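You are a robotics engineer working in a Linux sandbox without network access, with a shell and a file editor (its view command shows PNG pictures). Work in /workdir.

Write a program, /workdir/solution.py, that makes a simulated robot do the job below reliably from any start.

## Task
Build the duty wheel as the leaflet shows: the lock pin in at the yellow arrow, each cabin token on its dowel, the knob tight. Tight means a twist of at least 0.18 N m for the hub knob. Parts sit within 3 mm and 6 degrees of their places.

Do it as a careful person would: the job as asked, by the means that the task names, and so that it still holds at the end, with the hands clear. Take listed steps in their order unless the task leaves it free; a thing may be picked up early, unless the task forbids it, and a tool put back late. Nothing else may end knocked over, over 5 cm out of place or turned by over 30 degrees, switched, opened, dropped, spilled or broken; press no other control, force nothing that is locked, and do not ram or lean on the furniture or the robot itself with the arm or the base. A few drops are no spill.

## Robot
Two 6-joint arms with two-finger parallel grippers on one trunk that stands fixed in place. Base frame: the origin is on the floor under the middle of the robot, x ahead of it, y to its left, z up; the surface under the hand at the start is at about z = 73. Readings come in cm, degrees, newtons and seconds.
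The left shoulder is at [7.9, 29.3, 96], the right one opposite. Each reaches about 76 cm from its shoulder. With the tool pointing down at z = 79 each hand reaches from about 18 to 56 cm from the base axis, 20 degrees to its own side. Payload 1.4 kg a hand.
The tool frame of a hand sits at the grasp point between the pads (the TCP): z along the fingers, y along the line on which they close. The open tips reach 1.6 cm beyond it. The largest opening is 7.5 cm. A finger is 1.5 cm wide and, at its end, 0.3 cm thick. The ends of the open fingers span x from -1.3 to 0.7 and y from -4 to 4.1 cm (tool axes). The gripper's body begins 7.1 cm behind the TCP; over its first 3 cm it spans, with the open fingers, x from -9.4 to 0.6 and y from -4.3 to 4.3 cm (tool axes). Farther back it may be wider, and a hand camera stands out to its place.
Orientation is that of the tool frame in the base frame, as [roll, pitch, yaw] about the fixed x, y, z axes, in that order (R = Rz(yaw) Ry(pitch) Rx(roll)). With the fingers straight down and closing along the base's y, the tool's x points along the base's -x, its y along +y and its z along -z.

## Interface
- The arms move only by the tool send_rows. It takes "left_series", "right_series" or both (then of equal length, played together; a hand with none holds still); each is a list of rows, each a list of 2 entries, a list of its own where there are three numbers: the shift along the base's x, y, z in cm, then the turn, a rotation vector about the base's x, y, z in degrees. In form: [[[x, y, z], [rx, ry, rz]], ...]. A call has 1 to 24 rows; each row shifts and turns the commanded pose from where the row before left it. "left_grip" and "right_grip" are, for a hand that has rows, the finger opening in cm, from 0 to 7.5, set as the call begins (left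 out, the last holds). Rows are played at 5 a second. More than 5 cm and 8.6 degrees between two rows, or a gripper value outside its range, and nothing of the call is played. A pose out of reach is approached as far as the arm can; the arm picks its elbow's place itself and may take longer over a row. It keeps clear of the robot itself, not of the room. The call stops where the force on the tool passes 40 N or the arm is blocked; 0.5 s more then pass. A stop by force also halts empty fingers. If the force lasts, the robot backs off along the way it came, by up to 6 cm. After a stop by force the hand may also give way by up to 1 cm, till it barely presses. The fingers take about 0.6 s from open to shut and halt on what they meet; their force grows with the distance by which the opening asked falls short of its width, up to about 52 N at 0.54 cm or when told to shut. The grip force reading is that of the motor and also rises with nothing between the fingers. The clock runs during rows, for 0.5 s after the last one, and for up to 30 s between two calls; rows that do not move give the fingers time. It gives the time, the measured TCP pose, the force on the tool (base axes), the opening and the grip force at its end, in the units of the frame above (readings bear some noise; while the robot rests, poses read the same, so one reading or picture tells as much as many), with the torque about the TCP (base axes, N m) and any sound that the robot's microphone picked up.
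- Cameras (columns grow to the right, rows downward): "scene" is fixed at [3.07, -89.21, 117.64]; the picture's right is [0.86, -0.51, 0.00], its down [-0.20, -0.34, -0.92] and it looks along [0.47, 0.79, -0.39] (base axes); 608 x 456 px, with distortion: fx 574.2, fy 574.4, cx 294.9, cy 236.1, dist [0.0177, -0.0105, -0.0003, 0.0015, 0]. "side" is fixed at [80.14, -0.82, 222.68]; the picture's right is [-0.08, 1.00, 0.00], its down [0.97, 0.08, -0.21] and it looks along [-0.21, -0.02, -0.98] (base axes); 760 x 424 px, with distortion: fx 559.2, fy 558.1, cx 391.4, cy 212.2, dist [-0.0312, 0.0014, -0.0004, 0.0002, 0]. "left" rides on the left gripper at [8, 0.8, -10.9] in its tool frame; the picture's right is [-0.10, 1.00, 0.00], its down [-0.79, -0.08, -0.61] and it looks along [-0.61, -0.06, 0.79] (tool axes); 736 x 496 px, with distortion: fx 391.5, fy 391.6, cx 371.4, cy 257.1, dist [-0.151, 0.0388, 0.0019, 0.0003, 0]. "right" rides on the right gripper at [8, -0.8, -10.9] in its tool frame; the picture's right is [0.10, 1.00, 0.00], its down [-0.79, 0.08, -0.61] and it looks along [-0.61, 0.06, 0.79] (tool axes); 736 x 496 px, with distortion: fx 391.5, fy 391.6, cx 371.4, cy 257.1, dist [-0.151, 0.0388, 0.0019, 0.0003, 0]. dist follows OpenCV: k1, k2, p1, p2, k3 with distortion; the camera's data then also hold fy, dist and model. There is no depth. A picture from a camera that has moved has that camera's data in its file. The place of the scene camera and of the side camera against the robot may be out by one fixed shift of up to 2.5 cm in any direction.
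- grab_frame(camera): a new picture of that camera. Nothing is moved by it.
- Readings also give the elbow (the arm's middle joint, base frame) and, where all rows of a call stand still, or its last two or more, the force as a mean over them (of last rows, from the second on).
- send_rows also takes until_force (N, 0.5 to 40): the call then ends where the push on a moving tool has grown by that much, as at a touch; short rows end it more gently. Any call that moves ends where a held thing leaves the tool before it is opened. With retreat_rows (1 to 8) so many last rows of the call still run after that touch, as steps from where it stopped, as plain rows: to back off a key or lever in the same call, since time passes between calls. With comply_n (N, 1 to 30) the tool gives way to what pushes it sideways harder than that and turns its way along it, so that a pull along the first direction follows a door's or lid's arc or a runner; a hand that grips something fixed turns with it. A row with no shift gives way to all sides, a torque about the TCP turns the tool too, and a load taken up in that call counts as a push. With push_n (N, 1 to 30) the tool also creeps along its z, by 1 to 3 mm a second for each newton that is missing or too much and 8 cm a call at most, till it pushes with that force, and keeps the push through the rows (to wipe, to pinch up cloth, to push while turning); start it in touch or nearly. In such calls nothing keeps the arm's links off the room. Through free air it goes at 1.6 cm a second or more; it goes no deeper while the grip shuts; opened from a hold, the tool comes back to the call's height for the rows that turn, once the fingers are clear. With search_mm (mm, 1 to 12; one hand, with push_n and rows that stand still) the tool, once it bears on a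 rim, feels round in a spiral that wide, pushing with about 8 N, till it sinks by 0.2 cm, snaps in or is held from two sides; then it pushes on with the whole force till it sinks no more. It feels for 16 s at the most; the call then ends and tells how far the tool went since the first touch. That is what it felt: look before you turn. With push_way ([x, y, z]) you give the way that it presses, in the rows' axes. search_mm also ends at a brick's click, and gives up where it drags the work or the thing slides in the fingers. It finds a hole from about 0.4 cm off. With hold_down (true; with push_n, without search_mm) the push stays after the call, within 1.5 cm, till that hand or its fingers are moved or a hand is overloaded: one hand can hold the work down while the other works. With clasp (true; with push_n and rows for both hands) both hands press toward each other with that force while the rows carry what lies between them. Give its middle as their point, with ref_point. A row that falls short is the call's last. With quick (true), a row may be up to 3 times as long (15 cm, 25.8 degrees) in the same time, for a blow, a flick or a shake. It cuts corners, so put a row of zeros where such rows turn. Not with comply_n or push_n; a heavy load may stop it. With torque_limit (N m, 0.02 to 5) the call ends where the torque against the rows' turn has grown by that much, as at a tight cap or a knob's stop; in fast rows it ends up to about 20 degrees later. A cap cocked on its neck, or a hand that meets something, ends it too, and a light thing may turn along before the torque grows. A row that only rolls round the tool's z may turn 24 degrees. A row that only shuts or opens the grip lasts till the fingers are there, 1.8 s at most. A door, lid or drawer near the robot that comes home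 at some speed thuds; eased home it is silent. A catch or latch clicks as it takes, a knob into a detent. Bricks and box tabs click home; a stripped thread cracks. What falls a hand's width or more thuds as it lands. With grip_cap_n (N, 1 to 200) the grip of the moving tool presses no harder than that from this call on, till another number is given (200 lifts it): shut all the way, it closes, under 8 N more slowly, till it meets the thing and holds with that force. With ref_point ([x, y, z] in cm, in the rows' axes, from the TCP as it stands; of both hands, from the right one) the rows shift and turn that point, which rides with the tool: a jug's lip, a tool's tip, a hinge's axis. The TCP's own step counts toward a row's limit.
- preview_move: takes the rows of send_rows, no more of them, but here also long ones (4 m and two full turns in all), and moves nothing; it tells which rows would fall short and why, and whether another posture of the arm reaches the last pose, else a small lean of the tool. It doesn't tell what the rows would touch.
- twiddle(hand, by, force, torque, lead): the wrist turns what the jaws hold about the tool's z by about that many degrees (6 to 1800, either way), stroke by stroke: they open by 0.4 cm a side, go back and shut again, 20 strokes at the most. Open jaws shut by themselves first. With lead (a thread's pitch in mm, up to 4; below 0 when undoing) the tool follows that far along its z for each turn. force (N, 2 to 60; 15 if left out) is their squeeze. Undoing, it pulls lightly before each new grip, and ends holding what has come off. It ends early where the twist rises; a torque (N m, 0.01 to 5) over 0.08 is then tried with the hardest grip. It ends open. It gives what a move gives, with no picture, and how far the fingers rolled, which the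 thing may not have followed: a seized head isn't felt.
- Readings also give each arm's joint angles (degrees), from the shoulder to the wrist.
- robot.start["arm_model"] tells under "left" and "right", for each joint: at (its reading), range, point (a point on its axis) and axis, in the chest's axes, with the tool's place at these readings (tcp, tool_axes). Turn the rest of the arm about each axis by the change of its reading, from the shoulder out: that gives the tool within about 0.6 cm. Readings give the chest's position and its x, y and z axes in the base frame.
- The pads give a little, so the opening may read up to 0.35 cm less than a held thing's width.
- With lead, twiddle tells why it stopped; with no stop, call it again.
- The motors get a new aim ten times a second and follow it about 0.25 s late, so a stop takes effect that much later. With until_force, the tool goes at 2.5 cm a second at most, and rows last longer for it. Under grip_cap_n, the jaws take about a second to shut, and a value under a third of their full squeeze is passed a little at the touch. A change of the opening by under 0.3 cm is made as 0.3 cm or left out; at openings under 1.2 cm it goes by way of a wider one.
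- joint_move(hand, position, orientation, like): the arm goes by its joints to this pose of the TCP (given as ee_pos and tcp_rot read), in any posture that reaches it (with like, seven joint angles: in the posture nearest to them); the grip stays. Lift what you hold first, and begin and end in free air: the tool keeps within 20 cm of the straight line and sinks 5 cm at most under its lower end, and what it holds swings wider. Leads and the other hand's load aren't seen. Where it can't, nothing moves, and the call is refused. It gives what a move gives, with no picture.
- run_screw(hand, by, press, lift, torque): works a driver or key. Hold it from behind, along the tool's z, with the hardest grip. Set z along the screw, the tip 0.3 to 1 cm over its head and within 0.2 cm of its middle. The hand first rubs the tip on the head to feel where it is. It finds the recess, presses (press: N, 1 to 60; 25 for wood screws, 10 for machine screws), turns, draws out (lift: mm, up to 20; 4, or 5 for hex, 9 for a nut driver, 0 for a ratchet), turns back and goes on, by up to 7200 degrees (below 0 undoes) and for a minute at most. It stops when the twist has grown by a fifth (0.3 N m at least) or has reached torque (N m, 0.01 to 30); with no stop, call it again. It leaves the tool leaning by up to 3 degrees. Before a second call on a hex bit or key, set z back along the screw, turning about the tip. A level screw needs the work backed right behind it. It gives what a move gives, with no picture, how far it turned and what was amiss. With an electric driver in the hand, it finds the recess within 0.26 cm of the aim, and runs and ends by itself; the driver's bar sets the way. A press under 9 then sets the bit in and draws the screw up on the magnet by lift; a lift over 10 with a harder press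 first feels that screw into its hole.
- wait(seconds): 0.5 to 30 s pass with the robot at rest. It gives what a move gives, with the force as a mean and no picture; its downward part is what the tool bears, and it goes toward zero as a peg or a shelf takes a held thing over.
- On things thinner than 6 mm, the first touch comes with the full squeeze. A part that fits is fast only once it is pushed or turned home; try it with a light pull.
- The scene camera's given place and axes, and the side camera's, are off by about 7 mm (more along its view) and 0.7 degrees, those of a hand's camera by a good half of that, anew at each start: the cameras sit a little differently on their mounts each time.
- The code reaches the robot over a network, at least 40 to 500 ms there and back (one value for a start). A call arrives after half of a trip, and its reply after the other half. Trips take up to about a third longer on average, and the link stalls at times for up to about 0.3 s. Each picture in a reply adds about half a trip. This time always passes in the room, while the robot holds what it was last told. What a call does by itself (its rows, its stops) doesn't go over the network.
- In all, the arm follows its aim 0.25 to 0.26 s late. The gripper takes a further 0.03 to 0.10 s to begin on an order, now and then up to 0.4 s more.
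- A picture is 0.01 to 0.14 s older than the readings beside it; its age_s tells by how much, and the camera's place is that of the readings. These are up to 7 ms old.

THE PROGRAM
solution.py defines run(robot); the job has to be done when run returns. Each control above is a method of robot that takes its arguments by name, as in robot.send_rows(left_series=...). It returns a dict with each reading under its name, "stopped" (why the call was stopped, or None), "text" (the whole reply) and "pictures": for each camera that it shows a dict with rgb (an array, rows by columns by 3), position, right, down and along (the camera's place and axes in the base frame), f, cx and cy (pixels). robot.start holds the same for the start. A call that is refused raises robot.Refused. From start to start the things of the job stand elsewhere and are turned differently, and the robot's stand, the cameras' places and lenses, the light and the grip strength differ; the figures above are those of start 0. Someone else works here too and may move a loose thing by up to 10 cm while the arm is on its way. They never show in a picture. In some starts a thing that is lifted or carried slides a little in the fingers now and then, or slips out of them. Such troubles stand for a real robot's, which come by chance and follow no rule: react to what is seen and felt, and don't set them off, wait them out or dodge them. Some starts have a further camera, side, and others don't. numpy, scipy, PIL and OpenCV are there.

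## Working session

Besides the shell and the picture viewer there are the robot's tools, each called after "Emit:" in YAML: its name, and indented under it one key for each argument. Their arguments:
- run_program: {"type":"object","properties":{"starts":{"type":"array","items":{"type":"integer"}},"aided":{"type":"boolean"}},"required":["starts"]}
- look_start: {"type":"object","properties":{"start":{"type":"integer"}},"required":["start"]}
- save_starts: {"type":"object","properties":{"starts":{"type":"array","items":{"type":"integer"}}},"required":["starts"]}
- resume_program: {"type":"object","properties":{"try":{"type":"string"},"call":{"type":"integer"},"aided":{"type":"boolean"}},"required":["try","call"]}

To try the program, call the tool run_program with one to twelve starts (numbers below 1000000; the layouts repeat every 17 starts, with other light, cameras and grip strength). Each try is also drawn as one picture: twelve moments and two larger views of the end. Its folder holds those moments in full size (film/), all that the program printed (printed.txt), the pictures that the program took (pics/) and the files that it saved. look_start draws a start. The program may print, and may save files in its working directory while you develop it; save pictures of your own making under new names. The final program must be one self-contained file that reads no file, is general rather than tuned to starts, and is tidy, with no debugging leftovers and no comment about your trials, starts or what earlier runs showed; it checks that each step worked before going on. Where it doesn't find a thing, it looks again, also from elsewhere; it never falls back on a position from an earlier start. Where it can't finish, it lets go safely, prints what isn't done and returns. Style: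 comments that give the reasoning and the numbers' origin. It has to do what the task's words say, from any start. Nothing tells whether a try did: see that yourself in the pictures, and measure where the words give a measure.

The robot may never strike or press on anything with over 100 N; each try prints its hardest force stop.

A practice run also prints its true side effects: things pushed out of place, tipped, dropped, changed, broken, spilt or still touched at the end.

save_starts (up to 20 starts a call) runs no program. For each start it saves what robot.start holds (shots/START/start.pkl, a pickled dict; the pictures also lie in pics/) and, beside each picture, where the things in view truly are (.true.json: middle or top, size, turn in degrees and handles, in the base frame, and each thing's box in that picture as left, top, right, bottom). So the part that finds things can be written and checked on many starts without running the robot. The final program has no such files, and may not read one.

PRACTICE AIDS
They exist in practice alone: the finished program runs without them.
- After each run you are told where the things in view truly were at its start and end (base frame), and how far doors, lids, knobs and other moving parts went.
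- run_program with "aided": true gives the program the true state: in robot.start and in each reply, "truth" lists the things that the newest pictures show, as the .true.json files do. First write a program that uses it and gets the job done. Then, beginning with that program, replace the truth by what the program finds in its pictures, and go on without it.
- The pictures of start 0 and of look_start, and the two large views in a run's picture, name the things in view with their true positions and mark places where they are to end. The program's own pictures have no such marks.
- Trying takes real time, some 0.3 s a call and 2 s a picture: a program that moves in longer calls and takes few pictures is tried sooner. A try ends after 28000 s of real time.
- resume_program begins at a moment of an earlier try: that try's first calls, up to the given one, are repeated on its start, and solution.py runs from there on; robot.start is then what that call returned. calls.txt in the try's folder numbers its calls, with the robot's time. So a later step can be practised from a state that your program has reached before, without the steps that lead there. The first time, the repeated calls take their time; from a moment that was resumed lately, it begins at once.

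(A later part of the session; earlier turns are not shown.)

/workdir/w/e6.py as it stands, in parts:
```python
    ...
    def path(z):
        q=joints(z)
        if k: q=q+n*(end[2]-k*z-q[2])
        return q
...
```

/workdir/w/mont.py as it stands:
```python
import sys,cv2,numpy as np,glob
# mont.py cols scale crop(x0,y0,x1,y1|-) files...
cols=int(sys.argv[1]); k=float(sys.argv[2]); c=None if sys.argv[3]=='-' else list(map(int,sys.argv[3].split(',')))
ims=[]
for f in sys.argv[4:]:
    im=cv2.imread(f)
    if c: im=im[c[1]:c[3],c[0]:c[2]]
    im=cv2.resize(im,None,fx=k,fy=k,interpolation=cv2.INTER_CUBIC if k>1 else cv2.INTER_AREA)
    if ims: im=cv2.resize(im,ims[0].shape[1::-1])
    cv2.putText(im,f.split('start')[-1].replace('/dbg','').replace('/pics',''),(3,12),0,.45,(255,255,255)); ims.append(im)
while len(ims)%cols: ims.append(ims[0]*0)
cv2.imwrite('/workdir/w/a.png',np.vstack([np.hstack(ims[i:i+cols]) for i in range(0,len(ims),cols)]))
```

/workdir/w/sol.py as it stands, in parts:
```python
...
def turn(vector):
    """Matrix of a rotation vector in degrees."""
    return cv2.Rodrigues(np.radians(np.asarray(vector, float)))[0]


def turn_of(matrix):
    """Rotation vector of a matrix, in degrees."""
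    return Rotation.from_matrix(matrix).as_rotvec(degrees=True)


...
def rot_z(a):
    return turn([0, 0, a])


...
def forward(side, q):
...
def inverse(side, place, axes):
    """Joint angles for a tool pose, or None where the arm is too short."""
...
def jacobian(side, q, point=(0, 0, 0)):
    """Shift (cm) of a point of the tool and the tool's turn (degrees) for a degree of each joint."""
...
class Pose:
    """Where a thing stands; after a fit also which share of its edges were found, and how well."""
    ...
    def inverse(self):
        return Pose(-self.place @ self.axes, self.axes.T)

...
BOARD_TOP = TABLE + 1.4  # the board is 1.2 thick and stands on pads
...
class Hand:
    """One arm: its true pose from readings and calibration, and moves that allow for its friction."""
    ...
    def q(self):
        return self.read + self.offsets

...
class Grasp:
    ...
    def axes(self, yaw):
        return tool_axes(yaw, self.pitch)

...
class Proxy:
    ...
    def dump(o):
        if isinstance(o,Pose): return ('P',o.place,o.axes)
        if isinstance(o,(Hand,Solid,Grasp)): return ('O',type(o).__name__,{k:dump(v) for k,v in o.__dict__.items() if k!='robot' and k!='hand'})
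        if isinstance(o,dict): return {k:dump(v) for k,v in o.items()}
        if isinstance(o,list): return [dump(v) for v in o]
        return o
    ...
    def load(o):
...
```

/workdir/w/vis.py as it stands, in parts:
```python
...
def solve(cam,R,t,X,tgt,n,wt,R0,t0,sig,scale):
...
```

```bash
cd /workdir; cat > w/t32.py <<'EOF'
import sys,pickle; sys.path.insert(0,'/workdir/w')
from sol import *
D=pickle.load(open('w/svy.pkl','rb'))
for n in (39,46,49,42):
    d=D[n]; B=Pose([*d['T']['board'][:2],BOARD_TOP],rot_z(d['T']['board'][3]))
    print('==',n)
    for s in d['S']:
        true=B*Pose(s['seen']['place'],s['seen']['axes']).inverse(); read=Pose(*forward(s['side'],s['read']))
        e=read.inverse()*true
        print(s['side'][0],'%2d'%s['k'],np.round(s['read']).astype(int),'tool:',e.place,turn_of(e.axes),' world:',true.place-read.place,turn_of(true.axes@read.axes.T),s['count'],'%.2f'%s['share'])
EOF
python w/t32.py
```

```text
== 39
l  0 [-31  40  53  78   0   1] tool: [0.47 0.88 0.22] [-2.62  2.56  1.38]  world: [ 0.06  0.97 -0.31] [ 3.71  0.83 -0.93] 304 0.98
l  1 [-36  47  51  73  12  56] tool: [-0.23  0.83  0.44] [-4.37 -0.97  2.4 ]  world: [ 0.02  0.89 -0.37] [ 4.89  0.78 -1.16] 283 0.98
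l  2 [-31  53  49  68   0   1] tool: [0.55 0.51 0.19] [-2.96  2.78  1.68]  world: [-0.19  0.69 -0.29] [ 4.16  0.84 -1.12] 221 1.00
l  3 [-27  50  45  80  -8 -52] tool: [0.71 0.15 0.29] [1.2  3.65 1.19]  world: [ 0.03  0.67 -0.4 ] [ 3.42  1.62 -1.39] 232 1.00
l  4 [-26  27  99  28 -11 -22] tool: [0.99 0.4  0.55] [-0.7   3.74  1.14]  world: [-0.09  0.72 -0.95] [ 3.6   1.52 -0.68] 285 1.00
l  5 [-42   1 121  26  15  23] tool: [0.58 1.28 0.75] [-3.27  1.57  2.7 ]  world: [ 0.29  1.24 -0.95] [ 4.48  0.46 -0.3 ] 353 1.00
l  6 [-17   6  94  81   0  61] tool: [-0.29  0.34  0.28] [-3.86 -1.89  1.79]  world: [-0.03  0.45 -0.28] [ 4.07  1.32 -1.84] 282 0.97
l  9 [-9  2 96 81  0  1] tool: [-0.01  0.61 -0.11] [-2.73  2.2   1.37]  world: [0.09 0.6  0.11] [ 3.02  1.79 -1.35] 278 0.91
l 10 [-13  27  68  82  -9 -69] tool: [0.61 0.27 0.02] [2.02 2.81 0.71]  world: [ 0.18  0.63 -0.12] [ 2.5   2.26 -1.06] 310 0.89
l 11 [ 32  26  71  83 -15 -85] tool: [-0.64 -0.33  0.57] [3.63 1.72 0.57]  world: [ 0.19 -0.81 -0.38] [-0.64  3.71 -1.52] 271 1.00
r  0 [40 44 47 74  0 -1] tool: [ 0.43 -0.75  0.19] [-1.21  2.59 -2.08]  world: [ 0.18 -0.81 -0.3 ] [-1.08  2.4   2.35] 347 0.98
r  1 [31 54 39 76 17 56] tool: [ 0.57 -0.19  0.03] [-2.56  0.69 -1.5 ]  world: [ 0.18 -0.53 -0.23] [-0.64  1.91  2.28] 300 0.98
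r  2 [39 63 31 70  0 -1] tool: [ 0.66 -0.89  0.23] [-1.25  2.72 -2.12]  world: [ 0.11 -1.05 -0.41] [-1.22  2.5   2.39] 299 0.98
r  3 [ 50  53  45  70 -22 -59] tool: [ 0.02 -0.85  0.72] [ 1.69  2.56 -3.29]  world: [ 0.11 -0.89 -0.67] [-2.34  3.09  2.29] 323 1.00
r  4 [ 44  41  77  36 -12 -23] tool: [ 0.59 -0.75  0.54] [ 0.07  3.16 -2.99]  world: [-0.01 -0.8  -0.75] [-2.39  2.54  2.59] 329 0.99
r  5 [ 31  11 111  25  13  19] tool: [ 0.72 -0.28  0.33] [-1.93  2.28 -1.76]  world: [-0.01 -0.49 -0.68] [-1.52  1.82  2.53] 375 1.00
r  6 [-20  49  43  77  28  67] tool: [-0.33  0.26  0.37] [-2.73 -0.46 -0.91]  world: [ 0.11  0.52 -0.15] [1.58 1.17 2.15] 315 0.95
r  7 [-26  23  73  81   9  69] tool: [-0.67  0.24  0.18] [-3.2  -0.79 -1.75]  world: [ 0.34  0.65 -0.06] [2.62 1.38 2.26] 204 0.95
== 46
l  0 [-39  47  39  83   0   1] tool: [0.14 0.16 0.17] [ 0.14 -0.66  3.53]  world: [ 0.02  0.19 -0.2 ] [-0.03 -0.83 -3.5 ] 297 1.00
l  1 [-44  54  38  79  12  55] tool: [0.38 0.18 0.21] [ 0.27 -0.19  3.73]  world: [-0.34  0.11 -0.31] [ 0.77 -0.09 -3.66] 287 0.99
l  2 [-39  62  32  75   0   1] tool: [ 0.17 -0.    0.16] [ 0.23 -0.31  4.01]  world: [-0.11  0.08 -0.19] [ 0.24 -0.58 -3.98] 252 0.99
l  3 [-32  48  49  74 -12 -54] tool: [-0.13  0.1   0.28] [ 0.16 -0.24  3.91]  world: [ 0.11 -0.19 -0.24] [-0.24 -0.85 -3.82] 253 1.00
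l  4 [-34  31  93  31 -11 -21] tool: [0.28 0.26 0.08] [ 0.42 -0.3   4.03]  world: [ 0.1   0.32 -0.2 ] [ 0.54 -1.41 -3.77] 228 1.00
l  5 [-49   4 118  26  15  22] tool: [0.44 0.15 0.04] [ 0.36 -0.21  4.21]  world: [-0.26  0.27 -0.28] [ 1.88 -1.02 -3.65] 339 0.99
l  6 [-17   6  93  81   0  60] tool: [ 0.41  0.02 -0.  ] [ 1.38 -0.46  3.93]  world: [-0.31 -0.27  0.01] [-0.72 -1.29 -3.92] 287 0.98
l  9 [-10   2  97  81   0   2] tool: [-0.02  0.1  -0.01] [ 0.77 -1.22  3.5 ]  world: [0.04 0.09 0.01] [-0.89 -1.12 -3.5 ] 319 1.00
l 10 [-12  26  69  82 -10 -69] tool: [-0.06  0.36 -0.04] [-0.47 -0.9   3.52]  world: [ 0.36 -0.    0.05] [-0.75 -1.21 -3.38] 336 1.00
l 11 [ 32  25  71  82 -15 -85] tool: [-0.17  0.42  0.29] [-0.23 -1.89  3.87]  world: [ 0.48  0.06 -0.23] [-0.75 -2.08 -3.69] 221 0.98
r  0 [35 37 57 76  0 -1] tool: [ 0.22  0.1  -0.06] [-0.53 -0.31 -0.07]  world: [-0.24 -0.05  0.02] [0.6  0.03 0.16] 339 1.00
r  1 [32 47 49 77  8 52] tool: [-0.01  0.05 -0.11] [ 0.07 -0.34 -0.32]  world: [-0.05 -0.    0.11] [ 0.33 -0.16  0.31] 296 1.00
r  2 [35 50 54 66  0 -1] tool: [ 0.21 -0.08 -0.1 ] [-0.58 -0.19 -0.05]  world: [-0.14 -0.19  0.06] [0.58 0.15 0.14] 283 1.00
r  3 [ 37  53  39  82  -8 -53] tool: [ 0.2   0.05 -0.11] [-0.49  0.48  0.02]  world: [-0.2   0.11  0.07] [0.6  0.32 0.07] 274 1.00
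r  4 [ 40  27  98  29 -12 -23] tool: [ 0.36 -0.04 -0.05] [-0.37  0.4  -0.1 ]  world: [-0.32 -0.12 -0.12] [0.18 0.45 0.26] 301 1.00
r  5 [ 24  -2 125  25  14  21] tool: [ 0.23  0.35 -0.12] [-0.16 -0.25 -0.53]  world: [-0.43  0.03 -0.03] [ 0.07 -0.29  0.52] 366 0.99
r  6 [-20  48  44  76  28  67] tool: [ 0.16  0.19 -0.26] [ 0.08 -0.72 -0.38]  world: [-0.31 -0.08  0.14] [ 0.39 -0.66  0.29] 352 0.97
r  7 [-26  23  73  81   9  69] tool: [0.12 0.32 0.01] [ 0.06 -1.28 -0.26]  world: [-0.3   0.15 -0.03] [ 0.8  -1.    0.24] 212 1.00
== 49
l  0 [-43  55  29  77  -1   1] tool: [ 0.06 -1.5  -0.26] [-1.59 -5.98 -0.03]  world: [-1.1  -1.02  0.25] [-2.89 -5.44  0.64] 267 0.96
l  1 [-53  61  35  67  23  48] tool: [ 0.85 -1.39 -1.  ] [ 2.75 -4.96 -2.22]  world: [-1.26 -1.37  0.44] [-3.61 -4.88  0.5 ] 303 0.99
l  2 [-43  62  38  56   0   1] tool: [-0.12 -1.6  -0.54] [-1.74 -5.96  0.03]  world: [-1.15 -1.12  0.55] [-2.77 -5.51  0.71] 255 0.98
l  3 [-27  60  38  66 -31 -60] tool: [-0.63 -0.75  0.01] [-5.07 -0.71  2.93]  world: [-0.77 -0.5   0.35] [-0.9  -5.81  0.49] 285 0.97
l  4 [-39  56  49  49 -11 -21] tool: [-0.65 -1.03 -0.43] [-3.51 -4.52  1.13]  world: [-0.74 -0.81  0.68] [-2.29 -5.33  0.66] 240 0.97
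l  9 [-10   2  97  81   0   2] tool: [-0.06  0.01 -0.08] [-1.41 -6.72 -0.3 ]  world: [0.06 0.   0.08] [ 0.46 -6.85  0.34] 234 0.97
l 10 [-13  27  68  84 -10 -69] tool: [-0.01  0.02 -0.34] [-6.39 -0.49  0.57]  world: [0.03 0.05 0.34] [ 0.46 -6.4   0.5 ] 312 0.98
r  0 [23 37 56 76  0 -2] tool: [ 0.3  -0.62 -0.01] [0.18 2.19 1.1 ]  world: [-0.05 -0.69 -0.05] [-0.8   2.05 -1.09] 301 0.97
r  1 [20 47 50 77  8 52] tool: [ 0.63 -0.1  -0.05] [-1.42  1.1   1.16]  world: [-0.1  -0.63 -0.06] [-0.54  1.86 -0.9 ] 266 0.95
r  2 [23 51 54 66  0 -1] tool: [ 0.38 -0.76 -0.03] [0.22 2.26 1.13]  world: [-0.07 -0.84 -0.04] [-0.84  2.09 -1.14] 235 0.97
r  3 [ 25  53  38  83  -8 -53] tool: [-0.28 -0.58  0.27] [2.21 1.39 0.69]  world: [ 0.01 -0.66 -0.22] [-1.14  2.21 -1.07] 250 0.98
r  4 [ 28  27  98  29 -12 -24] tool: [ 0.35 -0.88  0.5 ] [1.36 2.49 0.27]  world: [-0.05 -0.88 -0.61] [-1.14  2.46 -0.88] 273 0.99
r  5 [ 13  -2 125  24  13  20] tool: [ 0.73 -0.15  0.28] [-0.64  1.94  1.23]  world: [-0.25 -0.38 -0.65] [-0.16  2.29 -0.65] 344 1.00
r  6 [-20  48  44  76  28  67] tool: [0.13 0.21 0.05] [-1.69 -0.34  2.09]  world: [-0.21  0.07 -0.1 ] [ 1.88  1.7  -0.98] 387 1.00
r  7 [-26  23  74  80   9  69] tool: [-0.22  0.36  0.14] [-2.23 -0.86  1.33]  world: [-0.07  0.42 -0.1 ] [ 2.35  1.04 -0.94] 275 1.00
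r  9 [  1 -15 112  83   0 -61] tool: [ 0.33  0.14 -0.01] [1.6  1.28 0.94]  world: [-0.04  0.36  0.01] [ 0.3   2.03 -0.94] 252 0.99
== 42
l  0 [-35  38  57  70  -1   1] tool: [0.72 0.8  0.23] [ 0.88  3.06 -0.54]  world: [-0.08  1.01 -0.43] [0.9  3.09 0.22] 315 0.92
l  1 [-43  52  42  74  17  57] tool: [-0.1   1.02  0.64] [-2.21  2.3   0.52]  world: [ 0.02  1.07 -0.57] [1.54 2.83 0.26] 285 0.99
l  2 [-35  54  47  63   0   1] tool: [0.78 0.7  0.25] [ 0.84  3.03 -0.36]  world: [-0.17  0.97 -0.45] [0.97 3.01 0.12] 275 0.94
l  3 [-29  58  30  82 -12 -54] tool: [ 1.01 -0.13  0.17] [ 2.87  0.87 -1.17]  world: [-0.22  0.91 -0.44] [0.55 3.15 0.36] 304 0.99
l  4 [-30  35  87  33 -11 -21] tool: [1.27 0.57 0.32] [ 2.08  2.67 -0.93]  world: [-0.11  1.13 -0.87] [ 0.82  3.41 -0.14] 272 0.91
l  5 [-45   8 113  26  15  22] tool: [0.93 0.98 0.74] [-0.38  3.23  0.84]  world: [ 0.01  1.03 -1.14] [ 1.8   2.8  -0.46] 333 0.93
r  0 [34 36 61 66  0 -2] tool: [ 0.53 -1.    0.45] [ 1.75  4.34 -0.79]  world: [ 0.22 -1.04 -0.61] [-3.94  2.63  0.31] 287 0.98
r  1 [28 53 39 78 12 54] tool: [ 1.   -0.07  0.32] [-2.64  3.88 -0.01]  world: [-0.02 -0.88 -0.57] [-3.58  2.97  0.67] 262 0.98
r  2 [34 52 53 60  0 -1] tool: [ 0.74 -1.04  0.68] [ 1.61  4.68 -0.93]  world: [ 0.12 -1.17 -0.85] [-4.06  2.93  0.5 ] 233 0.99
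r  3 [ 42  51  46  73 -17 -57] tool: [-0.26 -1.02  1.14] [ 4.87  0.9  -2.41]  world: [ 0.3  -1.17 -0.99] [-4.9   2.43  0.63] 294 0.99
r  4 [ 39  35  87  33 -12 -23] tool: [ 0.66 -1.05  0.94] [ 3.24  3.76 -2.21]  world: [ 0.1  -1.05 -1.14] [-4.66  2.75  0.44] 264 1.00
r  5 [ 25   5 117  25  13  20] tool: [ 1.04 -0.66  0.8 ] [-0.43  4.77  0.02]  world: [ 0.23 -0.73 -1.25] [-3.32  3.44  0.24] 344 1.00
```

```bash
cd /workdir; cat > w/t33.py <<'EOF'
import sys,pickle; sys.path.insert(0,'/workdir/w')
from sol import *
D=pickle.load(open('w/svy.pkl','rb'))
rows=[]
for n,d in D.items():
    B=Pose([*d['T']['board'][:2],BOARD_TOP],rot_z(d['T']['board'][3]))
    for side in ('left','right'):
        S=[s for s in d['S'] if s['side']==side]
        if len(S)<6: continue
        def res(x,free):
            r=[]
            for s in S:
                true=B*Pose(s['seen']['place'],s['seen']['axes']).inverse(); p,a=forward(side,s['read']+x[:6]); 
                p=p+x[9:12]*free[0]+a@x[12:15]*free[1]; a=a@turn(x[6:9])
                r.append(np.r_[(true.place-p)/.1,turn_of(true.axes@a.T)/.2])
            return np.r_[np.ravel(r),x[:6]/3,x[6:9]/.5,x[9:12]/2,x[12:15]/(2 if free[1]==1 else .2)]
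        out=f'{n} {side[0]} {len(S):2d} '
        for free in ((0,0),(1,0),(0,1)):
            o=least_squares(res,np.zeros(15),args=(free,)); e=o.fun[:6*len(S)].reshape(-1,6)
            out+=f'| {np.sqrt((e[:,:3]**2).mean())*.1:.2f} {np.sqrt((e[:,3:]**2).mean())*.2:.2f} '
            if free==(1,0): x=o.x
        print(out,x[:6],x[9:12]); rows.append((side,x))
pickle.dump(rows,open('w/t33.pkl','wb'))
EOF
python w/t33.py
```

```text
34 r  7 | 0.13 0.15 | 0.10 0.15 | 0.12 0.15  [-0.15 -0.25  1.19 -0.66 -0.88  3.41] [-0.21  0.52  0.4 ]
35 l 10 | 0.18 0.25 | 0.13 0.25 | 0.17 0.25  [ 0.33 -0.12  0.96  0.51  0.55  1.86] [ 0.29 -0.25  0.18]
35 r  7 | 0.14 0.15 | 0.11 0.13 | 0.13 0.14  [ 0.42  0.19  0.34  0.71 -0.69  2.85] [0.34 0.02 0.14]
36 l  7 | 0.09 0.14 | 0.09 0.14 | 0.08 0.14  [-1.16  0.07  0.53 -0.44  2.8  -1.1 ] [0.07 0.2  0.14]
36 r  6 | 0.14 0.16 | 0.10 0.12 | 0.13 0.14  [-0.64 -0.03  1.11  1.11  1.63  0.7 ] [ 0.73 -0.35  0.2 ]
39 l 10 | 0.35 0.30 | 0.12 0.27 | 0.31 0.27  [-1.15  0.04  0.74  2.85  2.64 -0.37] [ 1.39  0.07 -0.05]
39 r  8 | 0.32 0.22 | 0.11 0.17 | 0.24 0.16  [-0.22  0.13  0.27  2.54  1.38  2.31] [ 1.05 -0.04 -0.05]
42 l  6 | 0.17 0.20 | 0.08 0.12 | 0.17 0.16  [ 0.6  -0.34  0.52  3.06 -0.97 -0.1 ] [ 0.97 -0.01 -0.48]
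42 r  6 | 0.26 0.30 | 0.10 0.14 | 0.24 0.21  [ 0.44  0.95 -0.33  4.21 -1.51  0.39] [ 1.5   0.04 -0.12]
44 l 10 | 0.24 0.28 | 0.12 0.28 | 0.22 0.27  [ 0.04  0.03  0.78  1.68 -0.51  0.52] [ 0.89  0.3  -0.02]
44 r  7 | 0.12 0.16 | 0.10 0.14 | 0.11 0.15  [ 0.27  0.26  0.9  -0.18 -0.86 -0.27] [0.13 0.06 0.44]
45 r  7 | 0.33 0.29 | 0.08 0.11 | 0.23 0.18  [ 0.34  0.15 -0.11 -2.01 -0.63 -1.45] [-1.24 -0.36  0.19]
46 l 10 | 0.14 0.39 | 0.13 0.38 | 0.10 0.39  [-0.05  0.19  0.49 -0.83 -0.53 -3.87] [-0.18  0.09  0.17]
46 r  8 | 0.09 0.18 | 0.06 0.17 | 0.07 0.18  [-0.53 -0.51  1.11 -0.78  0.81  0.78] [-0.25  0.21  0.14]
47 l  8 | 0.16 0.29 | 0.10 0.28 | 0.10 0.28  [ 0.22  0.52  0.92 -1.55 -0.91 -0.4 ] [-0.28  0.41  0.54]
47 r  8 | 0.12 0.15 | 0.09 0.14 | 0.09 0.14  [-0.11  0.25  0.38 -0.57 -0.19  0.96] [-0.39  0.32  0.34]
48 r  8 | 0.38 0.35 | 0.13 0.23 | 0.31 0.31  [-0.68 -0.1   1.13 -3.94  1.58  2.01] [-1.53  0.22  0.63]
49 l  7 | 0.56 0.85 | 0.12 0.24 | 0.39 0.54  [-0.2   1.62 -4.12 -3.38  1.8   0.36] [-3.11  0.43 -0.6 ]
49 r  9 | 0.28 0.33 | 0.10 0.28 | 0.25 0.31  [-0.79 -0.21  1.06  1.74  0.68 -0.02] [0.91 0.16 0.16]
50 l  8 | 0.23 0.51 | 0.13 0.42 | 0.18 0.47  [ 0.28  0.84  0.44 -2.99  1.3  -2.7 ] [-1.49 -0.13  0.48]
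50 r  8 | 0.12 0.20 | 0.12 0.20 | 0.09 0.20  [ 0.46 -0.44  0.78  0.02 -1.05  0.24] [ 0.09 -0.13  0.18]
```

```bash
cd /workdir; cat > w/t34.py <<'EOF'
import sys,pickle; sys.path.insert(0,'/workdir/w')
from sol import *
rows=pickle.load(open('w/t33.pkl','rb'))
np.set_printoptions(precision=3)
for side in ('left','right',None):
    X=np.array([np.r_[x[:6],1] for s,x in rows if s==side or side is None]); Y=np.array([x[9:12] for s,x in rows if s==side or side is None])
    A=np.linalg.solve(X.T@X+1e-2*np.eye(7),X.T@Y); print(side,len(X)); print(-A.T, (Y-X@A).std(0))
st=pickle.load(open('shots/39/start.pkl','rb'))
class R: start=st
for s in('left','right'):
    h=Hand(R,s); print(h.read); print(jacobian(s,h.read)[:3])
print(np.array([x[:6] for s,x in rows]).mean(0),np.array([x[:6] for s,x in rows]).std(0),np.array([x[6:9] for s,x in rows]).std(0))
EOF
python w/t34.py
```

```text
left 9
[[ 0.574  0.041 -0.391 -0.345  0.176 -0.04   0.085]
 [ 0.555 -0.321  0.014  0.003  0.236 -0.043 -0.145]
 [ 0.14  -0.324 -0.339  0.114  0.031 -0.033  0.097]] [0.026 0.073 0.037]
right 12
[[-0.308 -0.141 -0.54  -0.453 -0.105  0.003  0.314]
 [ 0.707 -0.063  0.044  0.028  0.295 -0.108  0.084]
 [ 0.001 -0.328 -0.31   0.081  0.027 -0.005 -0.02 ]] [0.036 0.114 0.045]
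None 21
[[ 0.186 -0.187 -0.405 -0.435  0.04   0.008  0.248]
 [ 0.538 -0.183  0.032  0.033  0.2   -0.043 -0.062]
 [ 0.108 -0.385 -0.332  0.088  0.051 -0.026  0.057]] [0.118 0.16  0.073]
[-3.591 13.478 96.715 69.023  0.175  3.094]
[[ 0.035 -0.022 -0.469 -0.42   0.018 -0.001]
 [ 0.508  0.001  0.029  0.026  0.29  -0.077]
 [ 0.    -0.474 -0.366  0.071 -0.003 -0.   ]]
[ 45.996  20.187  87.9    71.209  -0.584 -44.995]
[[-0.456 -0.015 -0.315 -0.292 -0.21   0.001]
 [ 0.369 -0.015 -0.326 -0.303  0.202 -0.077]
 [ 0.    -0.549 -0.39   0.049  0.051 -0.   ]]
[-0.109  0.154  0.433  0.053  0.307  0.291] [0.522 0.487 1.093 2.116 1.279 1.681] [0.276 0.24  0.153]
```

```bash
cd /workdir; cat > w/t35.py <<'EOF'
import sys,pickle; sys.path.insert(0,'/workdir/w')
from sol import *
np.set_printoptions(precision=3)
D=pickle.load(open('w/svy.pkl','rb'))
G=[]
for n,d in D.items():
    B=Pose([*d['T']['board'][:2],BOARD_TOP],rot_z(d['T']['board'][3]))
    for side in ('left','right'):
        S=[(s['read'],B*Pose(s['seen']['place'],s['seen']['axes']).inverse(),s) for s in d['S'] if s['side']==side]
        if len(S)>=6: G.append((n,side,S))
def torque(side,q):
    # gravity moment arms of a mass near the gripper, and of the arm itself
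    J=jacobian(side,q,np.array([-3,0,-11.]))[2]*57.3
    return -J
def res(own,sh,side,S,sag):
    r=[]; home=np.r_[sh[0]*(1 if side=='left' else -1),sh[1:4],0,0]
    shift=forward(side,home)[0]-forward(side,home+own[:6])[0]+sh[4:7]*[1,1 if side=='left' else -1,1]+own[9:12]
    for k,(read,true,s) in enumerate(S):
        if 'tq' not in s: s['tq']=torque(side,read)
        p,a=forward(side,read+own[:6]+sag*(sh[7:13]+own[12:18])*s['tq']/[1,40,30,10,10,3]); a=a@turn(own[6:9])
        r.append(np.r_[(true.place-p-shift)/.1,turn_of(true.axes@a.T)/.2])
    return np.r_[np.ravel(r),own[:6]/[1,1,1.5,2.5,2,2],own[6:9]/.4,own[9:12]/.1,own[12:18]/(.3 if sag==1 else .001)]
for sag in (0,1.0001,1):
    sh=np.r_[0,13,97,69,np.zeros(9)]; own=np.zeros((len(G),18))
    for it in range(4):
        H=np.diag(1/np.r_[[30]*4,[1]*9]**2); g=np.zeros(13); E=[]
        for i,(n,side,S) in enumerate(G):
            f=lambda z:res(z[:18],z[18:],side,S,sag); z=np.r_[own[i],sh]; r=f(z)
            J=np.array([(f(z+e*1e-4)-r)/1e-4 for e in np.eye(31)]).T; A,Bm=J[:,:18],J[:,18:]
            P=np.linalg.inv(A.T@A); Q=np.eye(len(r))-A@P@A.T
            H+=Bm.T@Q@Bm; g+=Bm.T@Q@r; E.append((P@A.T,r,Bm))
        d=-np.linalg.solve(H,g); sh+=d
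        for i,(M,r,Bm) in enumerate(E): own[i]-=M@(r+Bm@d)
    e=np.vstack([res(own[i],sh,side,S,sag)[:6*len(S)].reshape(-1,6) for i,(n,side,S) in enumerate(G)])
    print(sag,sh,'\n  rms',e.std(0)*([.1]*3+[.2]*3),'\n  own mean',own.mean(0),'\n  own std',own.std(0))
EOF
python w/t35.py
```

```text
0 [-5.871 31.62  69.093 77.431 -0.192  0.183 -0.086  0.     0.     0.     0.     0.     0.   ] 
  rms [0.087 0.127 0.113 0.253 0.252 0.168] 
  own mean [-0.122  0.133  0.435  0.077  0.302  0.308  0.03  -0.242  0.009  0.     0.073 -0.     0.     0.     0.     0.     0.     0.   ] 
  own std [0.463 0.414 0.942 2.12  1.279 1.663 0.269 0.232 0.144 0.087 0.129 0.106 0.    0.    0.    0.    0.    0.   ]
1.0001 [-5.124 36.112 67.29  76.551  0.298  0.111  0.813  0.     0.741  1.172  0.745 -0.058 -2.637] 
  rms [0.085 0.12  0.092 0.227 0.13  0.165] 
  own mean [-0.116 -0.825 -1.052  0.529  0.314  0.319  0.046 -0.255  0.026 -0.     0.056  0.     0.     0.     0.    -0.     0.    -0.   ] 
  own std [0.458 0.303 0.738 2.151 1.298 1.685 0.234 0.235 0.143 0.084 0.122 0.1   0.    0.    0.    0.    0.    0.   ]
1 [-5.079 44.052 57.716 79.076  0.298  0.11   0.802  0.     0.683  1.167  0.678 -0.056 -2.601] 
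  rms [0.084 0.118 0.09  0.22  0.127 0.165] 
  own mean [-0.105 -0.755 -1.011  0.503  0.319  0.301  0.055 -0.255  0.016 -0.     0.049  0.     0.     0.     0.    -0.     0.    -0.003] 
  own std [0.47  0.257 0.765 2.164 1.297 1.678 0.231 0.235 0.14  0.069 0.12  0.042 0.    0.132 0.109 0.148 0.11  0.004]
```

```bash
cd /workdir; cat > w/t35.py <<'EOF'
import sys,pickle; sys.path.insert(0,'/workdir/w')
from sol import *
np.set_printoptions(precision=4)
D=pickle.load(open('w/svy.pkl','rb'))
G=[]
for n,d in D.items():
    B=Pose([*d['T']['board'][:2],BOARD_TOP],rot_z(d['T']['board'][3]))
    for side in ('left','right'):
        S=[(s['read'],B*Pose(s['seen']['place'],s['seen']['axes']).inverse(),s) for s in d['S'] if s['side']==side]
        if len(S)>=6: G.append((n,side,S))
def sagf(q,k,mode):
    # slopes of upper arm, forearm, hand
    s=np.radians([q[1],q[1]+q[2]-90,q[1]+q[2]+q[3]-180])
    up,fore,hand=np.sin(s[0]),np.cos(s[1]-.24),-np.sin(s[2])
    if mode==0: return np.zeros(6)
    if mode==1: return np.array([0,k[0]*up,k[1]*fore,k[2]*hand,0,0])
    if mode==2: return np.array([0,k[0]*up+k[3]*fore+k[4]*hand,k[1]*fore+k[5]*hand,k[2]*hand,0,0])
    if mode==3: return np.array([0,k[0]*up,k[1]*fore,k[2]*hand,k[3]*np.sin(np.radians(q[4]))+k[4]*np.sin(np.radians(q[5])),k[5]*np.sin(np.radians(q[4]))])
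def res(own,sh,side,S,sag):
    r=[]; home=np.r_[sh[0]*(1 if side=='left' else -1),sh[1:4],0,0]
    off=lambda q: q+own[:6]+sagf(q,sh[7:13],sag)
    shift=forward(side,home)[0]-forward(side,off(home))[0]+sh[4:7]*[1,1 if side=='left' else -1,1]+own[9:12]
    for k,(read,true,s) in enumerate(S):
        p,a=forward(side,off(read)); a=a@turn(own[6:9])
        r.append(np.r_[(true.place-p-shift)/.1,turn_of(true.axes@a.T)/.2])
    return np.r_[np.ravel(r),own[:6]/[1,1,1.5,2.5,2,2],own[6:9]/.4,own[9:12]/.1]
for sag in (0,1,2,3):
    sh=np.r_[0,13,97,69,np.zeros(9)]; own=np.zeros((len(G),12))
    for it in range(4):
        H=np.diag(1/np.r_[[30]*4,[.02]*3,[3]*6]**2); g=H@(sh-np.r_[0,30,70,77,np.zeros(9)]); E=[]
        for i,(n,side,S) in enumerate(G):
            f=lambda z:res(z[:12],z[12:],side,S,sag); z=np.r_[own[i],sh]; r=f(z)
            J=np.array([(f(z+e*1e-4)-r)/1e-4 for e in np.eye(25)]).T; A,Bm=J[:,:12],J[:,12:]
            P=np.linalg.inv(A.T@A); Q=np.eye(len(r))-A@P@A.T
            H+=Bm.T@Q@Bm; g+=Bm.T@Q@r; E.append((P@A.T,r,Bm))
        d=-np.linalg.solve(H,g); sh+=d
        for i,(M,r,Bm) in enumerate(E): own[i]-=M@(r+Bm@d)
    e=np.vstack([res(own[i],sh,side,S,sag)[:6*len(S)].reshape(-1,6) for i,(n,side,S) in enumerate(G)])
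    print(sag,sh,forward('left',np.r_[sh[:4],0,0])[0],'\n  rms',e.std(0)*([.1]*3+[.2]*3),'\n  own mean',own.mean(0),'\n  own std',own.std(0))
EOF
python w/t35.py
```

```text
0 [-4.9137 30.4003 50.3348 97.0214 -0.033   0.0695 -0.0281  0.      0.      0.      0.      0.      0.    ] [ 40.9888  26.992  104.4527] 
  rms [0.0848 0.1287 0.1142 0.2557 0.2511 0.1686] 
  own mean [-0.1551  0.1036  0.532   0.0282  0.304   0.3461  0.0187 -0.2551  0.0168 -0.0393  0.0652 -0.0334] 
  own std [0.4892 0.3728 0.8496 2.1696 1.2775 1.6318 0.2822 0.2299 0.168  0.0904 0.1582 0.1068]
1 [-5.0991 29.1185 84.5608 66.1621 -0.0151  0.0528 -0.0216  0.5178 -0.5016  1.6356  0.      0.      0.    ] [41.2203 26.8572 90.6766] 
  rms [0.0846 0.1185 0.1034 0.2332 0.1344 0.1667] 
  own mean [-0.0992 -0.4247  0.2419  0.6528  0.3142  0.3118  0.0479 -0.2921  0.0323 -0.018   0.0516 -0.0257] 
  own std [0.4575 0.3395 0.7166 2.1775 1.3059 1.6548 0.2321 0.2339 0.1409 0.0889 0.1414 0.0998]
2 [-4.4741 41.0646 73.363  64.8649 -0.0125  0.0511 -0.0054  0.581   0.0078  0.6152 -0.3581  0.0147  0.8943] [45.9056 26.8775 87.1534] 
  rms [0.0852 0.1193 0.0902 0.2346 0.1273 0.1668] 
  own mean [-0.1134 -0.1137 -0.3654  0.7679  0.3148  0.3204  0.0429 -0.2698  0.0295 -0.0148  0.0362 -0.0064] 
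  own std [0.4579 0.2926 0.6284 2.1752 1.3065 1.6458 0.2362 0.2315 0.1359 0.0877 0.1327 0.1042]
3 [-4.5614 31.7994 80.0692 67.6277 -0.0116  0.0271 -0.0131  0.5638 -0.2542  1.8516  0.0583 -0.4421  0.2983] [42.5784 27.0818 90.812 ] 
  rms [0.0769 0.0946 0.0954 0.2252 0.1362 0.1685] 
  own mean [-0.1077 -0.5057 -0.0032  0.9275  0.3164  0.309   0.0477 -0.6338  0.0208 -0.0138  0.043  -0.0155] 
  own std [0.4592 0.323  0.6765 2.1751 1.291  1.6575 0.2578 0.2354 0.1331 0.0869 0.1233 0.1003]
```

```bash
cd /workdir; grep -vE "held|  at |near|far|grip|CHECK|miss|stroke" runs/028_start34/trace.txt | cut -c1-170 | sed -n '3,200p' | awk '{k=$3; if(k==p && (k=="ROCK"||k=="MISSED")){c++} else {if(c)print "   ...x"c+1; c=0; print}; p=k}' | head -130
```

```text
[50 82s] ===== spacer DRAG
[58 103s] drag [ 0.55  0.08 -0.1 ] [-5.5, -0.7, 3.4] [  1.95  82.98  44.79  -1.21   3.52 -87.14]
[60 107s] drag [-6.15 -0.59  0.04] [4.3, 0.1, -0.5] [  1.33  66.81  81.06 -21.94   4.35 -86.9 ]
[61 109s] ===== spacer 2.46 left 47 6.49 -36.22 None
[63 114s] moved spacer [70.02 37.28 72.56] [71.93 38.28 72.62]
[63 114s] ===== spacer DRAG
[71 130s] drag [ 0.69  0.09 -0.11] [-3.9, 0.2, 3.1] [  1.71  71.08  71.28 -16.03   4.6  -86.6 ]
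[73 134s] drag [-6.03 -0.7  -0.  ] [2.8, 0.2, -1.6] [  0.94  60.31  97.4  -32.03   5.32 -86.26]
[74 136s] ===== spacer 2.50 left 47 -7.84 -36.22 None
[76 141s] moved spacer [65.49 37.47 72.62] [67.52 37.94 72.58]
[76 141s] ===== spacer 2.46 left 47 7.35 -36.22 None
[100 180s] done spacer [-0.02  0.02 -0.  ] 0.57 0.57 ray [ 0.63 -0.54 -0.56]
[100 180s] ===== disc 1.52 right 30 -54.81 52.11 None
[130 236s] disc [-0.03 -0.02  0.95] -10.42 0.14 0.95 272 0.98 128 [0.02 0.02 0.01 0.06 0.05 0.08]
[132 239s] disc [-0.05 -0.08  0.96] -10.44 0.17 0.92 257 0.97 149 [0.01 0.02 0.01 0.05 0.05 0.07]
[138 251s] disc [ 0.01 -0.14  0.96] -13.58 0.13 0.90 255 0.97 148 [0.01 0.02 0.01 0.06 0.05 0.07]
[141 259s] turned 13.58 13.08
[146 265s] disc [ 0.02 -0.06  0.96] -0.34 0.19 0.89 254 0.97 149 [0.01 0.02 0.01 0.06 0.05 0.07]
[146 265s] ===== pin 1.59 right 47 -9.44 19.53 None
[168 303s] done pin [-0.07 -0.1  -0.02] 0.88 0.90 ray [ 0.71  0.3  -0.63]
[168 303s] ===== blue 2.27 right 47 76.47 7.42 None
[174 315s] TROUBLE the blue is not where it was
[180 327s] ===== blue 2.15 right 47 76.35 7.42 None
[188 344s] TROUBLE the blue is not where it was
[194 356s] ===== blue 3.17 right 47 76.37 7.42 None
[216 401s] MISSED
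   ...x2
[228 422s] done blue [-0.    0.08 -0.05] 1.00 1.00 ray [ 0.84  0.15 -0.52]
[228 422s] ===== yellow 1.81 right 44 39.00 15.79 None
[250 462s] done yellow [-0.03  0.07 -0.05] 0.98 0.98 ray [ 0.8   0.26 -0.54]
[250 462s] ===== red 2.08 left 40 -38.90 -41.67 None
[271 502s] done red [ 0.03  0.02 -0.03] 1.00 1.00 ray [ 0.54 -0.56 -0.62]
[271 502s] ===== green 0.95 right 20 56.60 27.57 None
[292 544s] done green [-0.06  0.04 -0.09] 1.00 1.00 ray [ 0.54  0.32 -0.78]
[292 544s] ===== purple 1.64 left 35 5.55 -31.25 None
[313 583s] done purple [-0.02  0.    0.01] 1.00 1.00 ray [ 0.59 -0.44 -0.68]
[313 583s] ===== orange 1.86 right 44 50.87 8.18 None
[340 636s] done orange [-0.01  0.06 -0.03] 0.74 0.97 ray [ 0.82  0.15 -0.56]
[340 636s] ===== collar 1.64 left 47 -18.60 -36.13 None
[361 678s] MISSED
[367 689s] ROCK
   ...x8
[383 723s] TROUBLE the collar does not go home
[392 740s] ===== collar 1.61 left 47 -18.71 -36.12 None
[410 770s] ROCK
   ...x7
[428 805s] done collar [-0.05 -0.05  0.09] 0.82 0.82 ray [ 0.64 -0.55 -0.54]
[428 805s] ===== knob 1.66 left 47 0.13 -41.21 None
[444 836s] MISSED
[452 850s] done knob [ 0.16  0.09 -0.03] 0.53 0.59 ray [ 0.58 -0.6  -0.55]
[452 850s] screw right 35 -37.81 82.19
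[455 860s] knob [-0.44  0.    4.09] 0.56 0.67 board [58.42 -7.97 74.4 ] -88.53
[457 864s] knob [-0.2 -0.   4.8] 0.90 0.96 board [58.41 -8.02 74.4 ] -88.55
[462 875s] knob [0.14 0.15 4.7 ] 0.55 0.60 board [58.57 -8.61 74.4 ] -88.85
[464 880s] knob [-0.4   0.01  4.67] 0.69 0.78 board [58.53 -8.34 74.4 ] -88.90
[468 888s] knob [0.12 0.14 4.67] 0.50 0.57 board [58.58 -8.54 74.4 ] -88.78
[470 893s] knob [-0.32  0.    4.67] 0.86 0.93 board [58.52 -8.33 74.4 ] -88.81
[475 906s] knob [-0.43  0.01  4.6 ] 0.75 0.82 board [58.52 -8.38 74.4 ] -88.90
[481 920s] knob [ 0.97 -0.28  5.  ] 0.51 0.51 board [58.54 -8.35 74.4 ] -88.88
[482 920s] done knob [-0.34  0.01 -0.22] 0.78 0.83 ray [ 0.08  0.9  -0.43]
[484 926s] done knob [-0.07  0.22 -0.41] 0.90 0.90 ray [ 0.58  0.24 -0.78]
[486 929s] done knob [-0.31  0.08 -0.57] 0.76 0.79 ray [ 0.2   0.66 -0.72]
[488 934s] done knob [ 0.16  0.23 -0.35] 0.78 0.79 ray [ 0.68 -0.36 -0.63]
[488 934s] TROUBLE the knob did not stay in its place
[525 1006s] ===== knob 1.07 right 30 12.01 17.15 None
[541 1036s] TROUBLE the board is not where it was
[552 1056s] ===== knob 1.30 right 25 22.33 17.39 None
[572 1092s] TROUBLE the board is not where it was
[583 1111s] ===== knob 1.49 left 44 -38.82 -38.86 None
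[596 1137s] TROUBLE the board is not where it was
[608 1164s] ===== knob 0.90 right 15 26.04 26.35 None
[628 1200s] MISSED
   ...x9
[714 1366s] TROUBLE the board is not where it was
[725 1385s] ===== knob 1.24 left 35 -39.29 -34.73 None
[736 1407s] TROUBLE the board is not where it was
[748 1432s] ===== knob 0.98 left 25 -39.85 -34.85 None
[759 1454s] TROUBLE the board is not where it was
[771 1478s] ===== knob 0.97 right 8 36.77 27.14 None
[781 1495s] TROUBLE the board is not where it was
[792 1513s] ===== knob 1.55 left 20 -40.71 -40.79 None
[803 1535s] TROUBLE the board is not where it was
[803 1535s] GIVE UP nine attempts to put on the knob have failed
```

```bash
cd /workdir; sed -n '/^\[428/,/^\[488/p' runs/028_start34/trace.txt | cut -c1-190 | tail -48; ls runs/028_start34/dbg | grep -E "^04[4-8].*jpg" | tr '\n' ' '
```

```text
[428 805s] done collar [-0.05 -0.05  0.09] 0.82 0.82 ray [ 0.64 -0.55 -0.54]
[428 805s] CHECKPOINT put_knob1
[428 805s] ===== knob 1.66 left 47 0.13 -41.21 None
[430 809s] far [58.94 30.41 72.69] 0.96
[432 813s] near [58.86 30.33 72.55] 0.99 miss [ 0.25 -0.12  0.26] J3 108
[434 817s] near [58.87 30.32 72.55] 1.00 miss [ 0.06 -0.03 -0.09] J3 108
[435 818s] grip 3.25 41.20
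[438 824s]   held [0.02 0.03 0.09] up [-0.3   0.14] 0.93 76
[438 824s]   at [-0.26 -0.17  4.17] lean 0.67 wheel [58.54 -8.67 74.31] 0.24 0.94 484 F [-5.2, 2.7, 0.1] J3 55
[440 828s]   held [0.02 0.03 0.09] up [-0.3   0.14] 0.84 69
[440 828s]   at [ 0.3  -0.61  2.15] lean 0.58 wheel [58.72 -8.38 74.32] 0.14 0.90 575 F [0.3, -0.6, 1.2] J3 54
[442 832s]   held [0.02 0.03 0.09] up [-0.3   0.14] 0.76 62
[442 832s]   at [ 0.36 -0.35  1.56] lean 0.35 wheel [58.72 -8.38 74.32] 0.25 0.89 560 F [0.2, -0.4, 1.4] J3 54
[444 836s]   held [0.02 0.03 0.09] up [-0.3   0.14] 0.82 67
[444 836s]   at [ 0.65 -0.52  0.95] lean 0.93 wheel [58.69 -8.39 74.28] 0.23 0.92 590 F [-0.1, -0.4, 2.5] J3 55
[444 836s] MISSED
[446 840s]   held [0.02 0.03 0.09] up [-0.3   0.14] 0.79 65
[446 840s]   at [-0.01 -0.13  1.79] lean 0.16 wheel [58.72 -8.38 74.29] 0.26 0.90 569 F [0.1, -0.4, 0.3] J3 57
[448 845s]   held [0.02 0.03 0.09] up [-0.3   0.14] 0.85 70
[448 845s]   at [ 0.01 -0.05  0.73] lean 0.24 wheel [58.73 -8.3  74.28] 0.33 0.95 609 F [-2.5, 0.7, 4.3] J3 59
[452 850s] done knob [ 0.16  0.09 -0.03] 0.53 0.59 ray [ 0.58 -0.6  -0.55]
[452 850s] CHECKPOINT tighten_knob1
[452 850s] screw right 35 -37.81 82.19
[455 860s] knob [-0.44  0.    4.09] 0.56 0.67 board [58.42 -7.97 74.4 ] -88.53
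[457 864s] knob [-0.2 -0.   4.8] 0.90 0.96 board [58.41 -8.02 74.4 ] -88.55
[457 864s]    miss [ 0.24 -0.01  1.01]
[459 870s] grip 3.33 6.00
[460 874s]    stroke [0. 0. 0.] [ 0.06 -0.38 -0.36] F [-4.6, -4.5, -0.7] T [-0.03, 0.1, 0.09] 5.80
[462 875s] knob [0.14 0.15 4.7 ] 0.55 0.60 board [58.57 -8.61 74.4 ] -88.85
[464 880s] knob [-0.4   0.01  4.67] 0.69 0.78 board [58.53 -8.34 74.4 ] -88.90
[464 880s]    miss [-0.04 -0.36 -0.11]
[465 882s] grip 3.33 5.50
[466 887s]    stroke [ 0.17 -0.49 -0.  ] [ 0.23 -0.29 -0.28] F [-5.8, -3.9, 0.4] T [0.01, -0.06, 0.04] 10.00
[468 888s] knob [0.12 0.14 4.67] 0.50 0.57 board [58.58 -8.54 74.4 ] -88.78
[470 893s] knob [-0.32  0.    4.67] 0.86 0.93 board [58.52 -8.33 74.4 ] -88.81
[470 893s]    miss [-0.2   0.31  0.07]
[471 896s] grip 3.25 20.30
[472 901s]    stroke [ 0.05 -0.1   0.  ] [-0.12 -0.05  0.59] F [-5.0, -2.9, 1.7] T [-0.03, 0.11, 0.09] 11.20
[475 906s] knob [-0.43  0.01  4.6 ] 0.75 0.82 board [58.52 -8.38 74.4 ] -88.90
[475 906s]    miss [0.07 0.11 0.02]
[477 910s] grip 3.30 11.00
[478 914s]    stroke [ 0.05 -0.1   0.  ] [-0.03 -0.08 -0.07] F [-4.1, -2.9, 0.9] T [-0.11, 0.15, 0.03] 10.40
[481 920s] knob [ 0.97 -0.28  5.  ] 0.51 0.51 board [58.54 -8.35 74.4 ] -88.88
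[482 920s] done knob [-0.34  0.01 -0.22] 0.78 0.83 ray [ 0.08  0.9  -0.43]
[484 926s] done knob [-0.07  0.22 -0.41] 0.90 0.90 ray [ 0.58  0.24 -0.78]
[486 929s] done knob [-0.31  0.08 -0.57] 0.76 0.79 ray [ 0.2   0.66 -0.72]
[488 934s] done knob [ 0.16  0.23 -0.35] 0.78 0.79 ray [ 0.68 -0.36 -0.63]
0440.jpg 0442.jpg 0444.jpg 0446.jpg 0448.jpg 0452.jpg 0455.jpg 0457.jpg 0462.jpg 0464.jpg 0468.jpg 0470.jpg 0475.jpg 0481.jpg 0482.jpg 0484.jpg 0486.jpg 0488.jpg 
```

```bash
cd /workdir; cat w/zoom.py; python w/zoom.py 4 1.6 250,150,490,370 runs/028_start34 452 455 457 462 464 468 470 475 481 484 486 488
```

```text
import sys,pickle,cv2,numpy as np
cols=int(sys.argv[1]); sc=float(sys.argv[2]); x0,y0,x1,y1=map(int,sys.argv[3].split(',')); ims=[]; d0=None
for a in sys.argv[4:]:
    if not a.isdigit(): d0=a; continue
    d=pickle.load(open(f'{d0}/dbg/{int(a):04d}.pkl','rb')); im=d['pic']['rgb'][y0:y1,x0:x1,::-1]
    im=np.uint8(255*(im/255.)**0.65); im=cv2.resize(im,None,fx=sc,fy=sc,interpolation=cv2.INTER_CUBIC); cv2.putText(im,a,(5,20),0,.6,(255,255,255)); ims.append(im)
ims+=[ims[0]*0]*(-len(ims)%cols)
cv2.imwrite('/workdir/w/a.png',np.vstack([np.hstack(ims[i:i+cols]) for i in range(0,len(ims),cols)]))
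```

View /workdir/w/a.png

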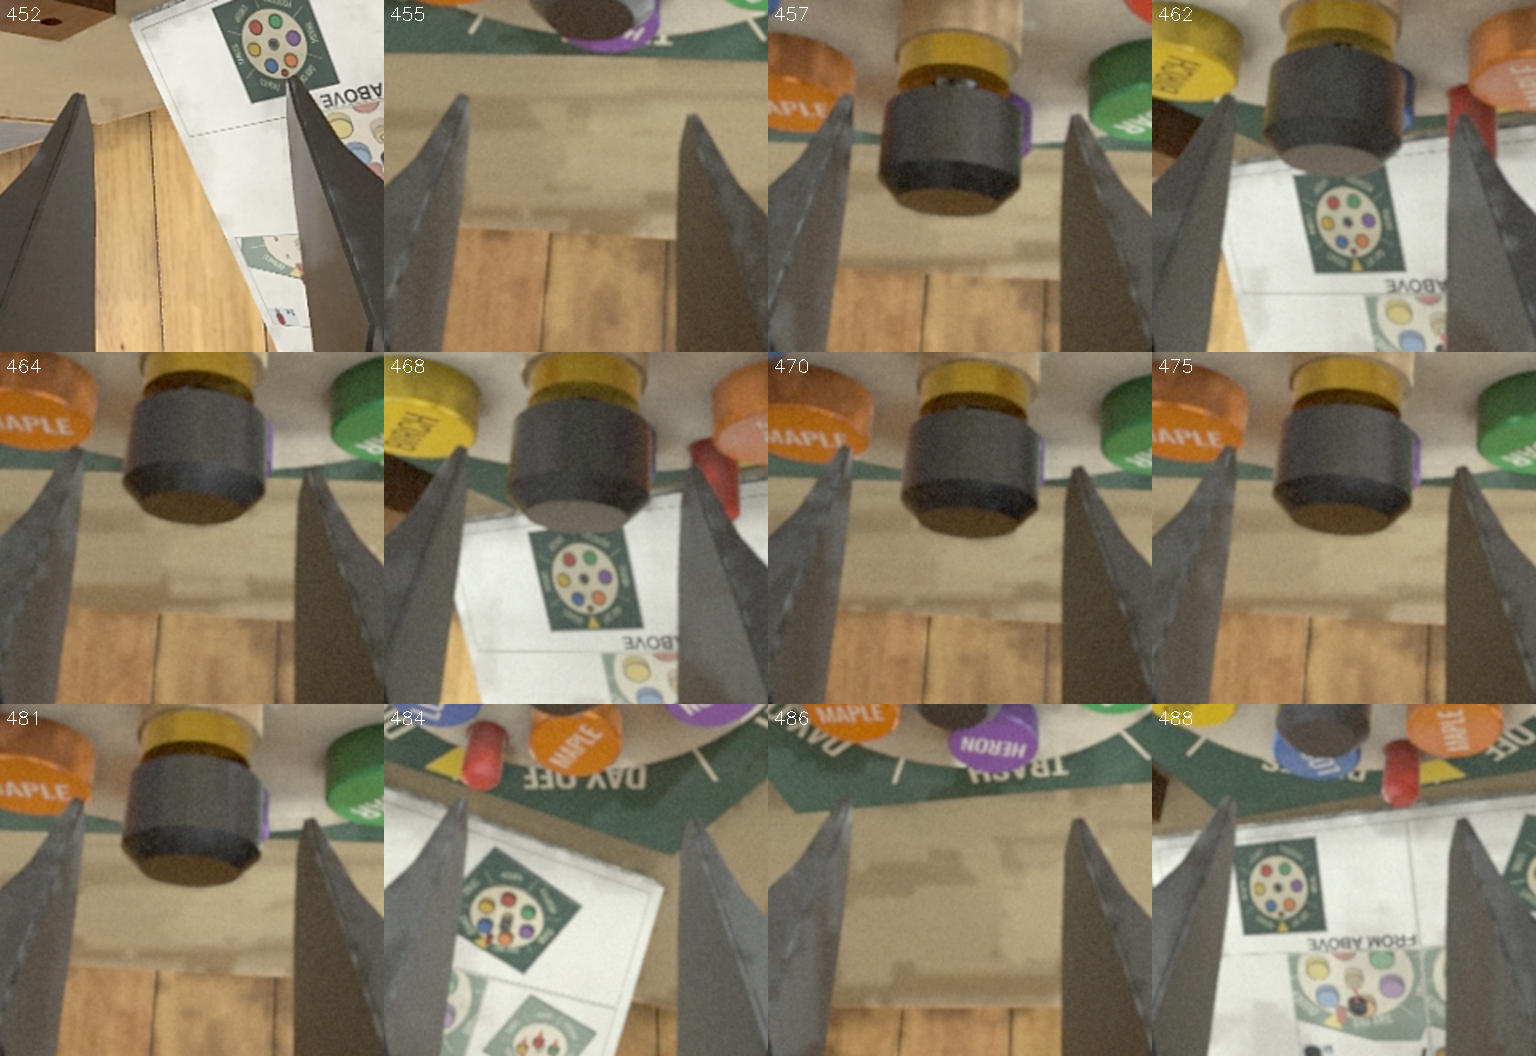

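```bash
cd /workdir; python w/mont.py 2 1.05 - runs/028_start34/dbg/{0462,0475,0481,0455}.jpg
```

```text
(no output)
```

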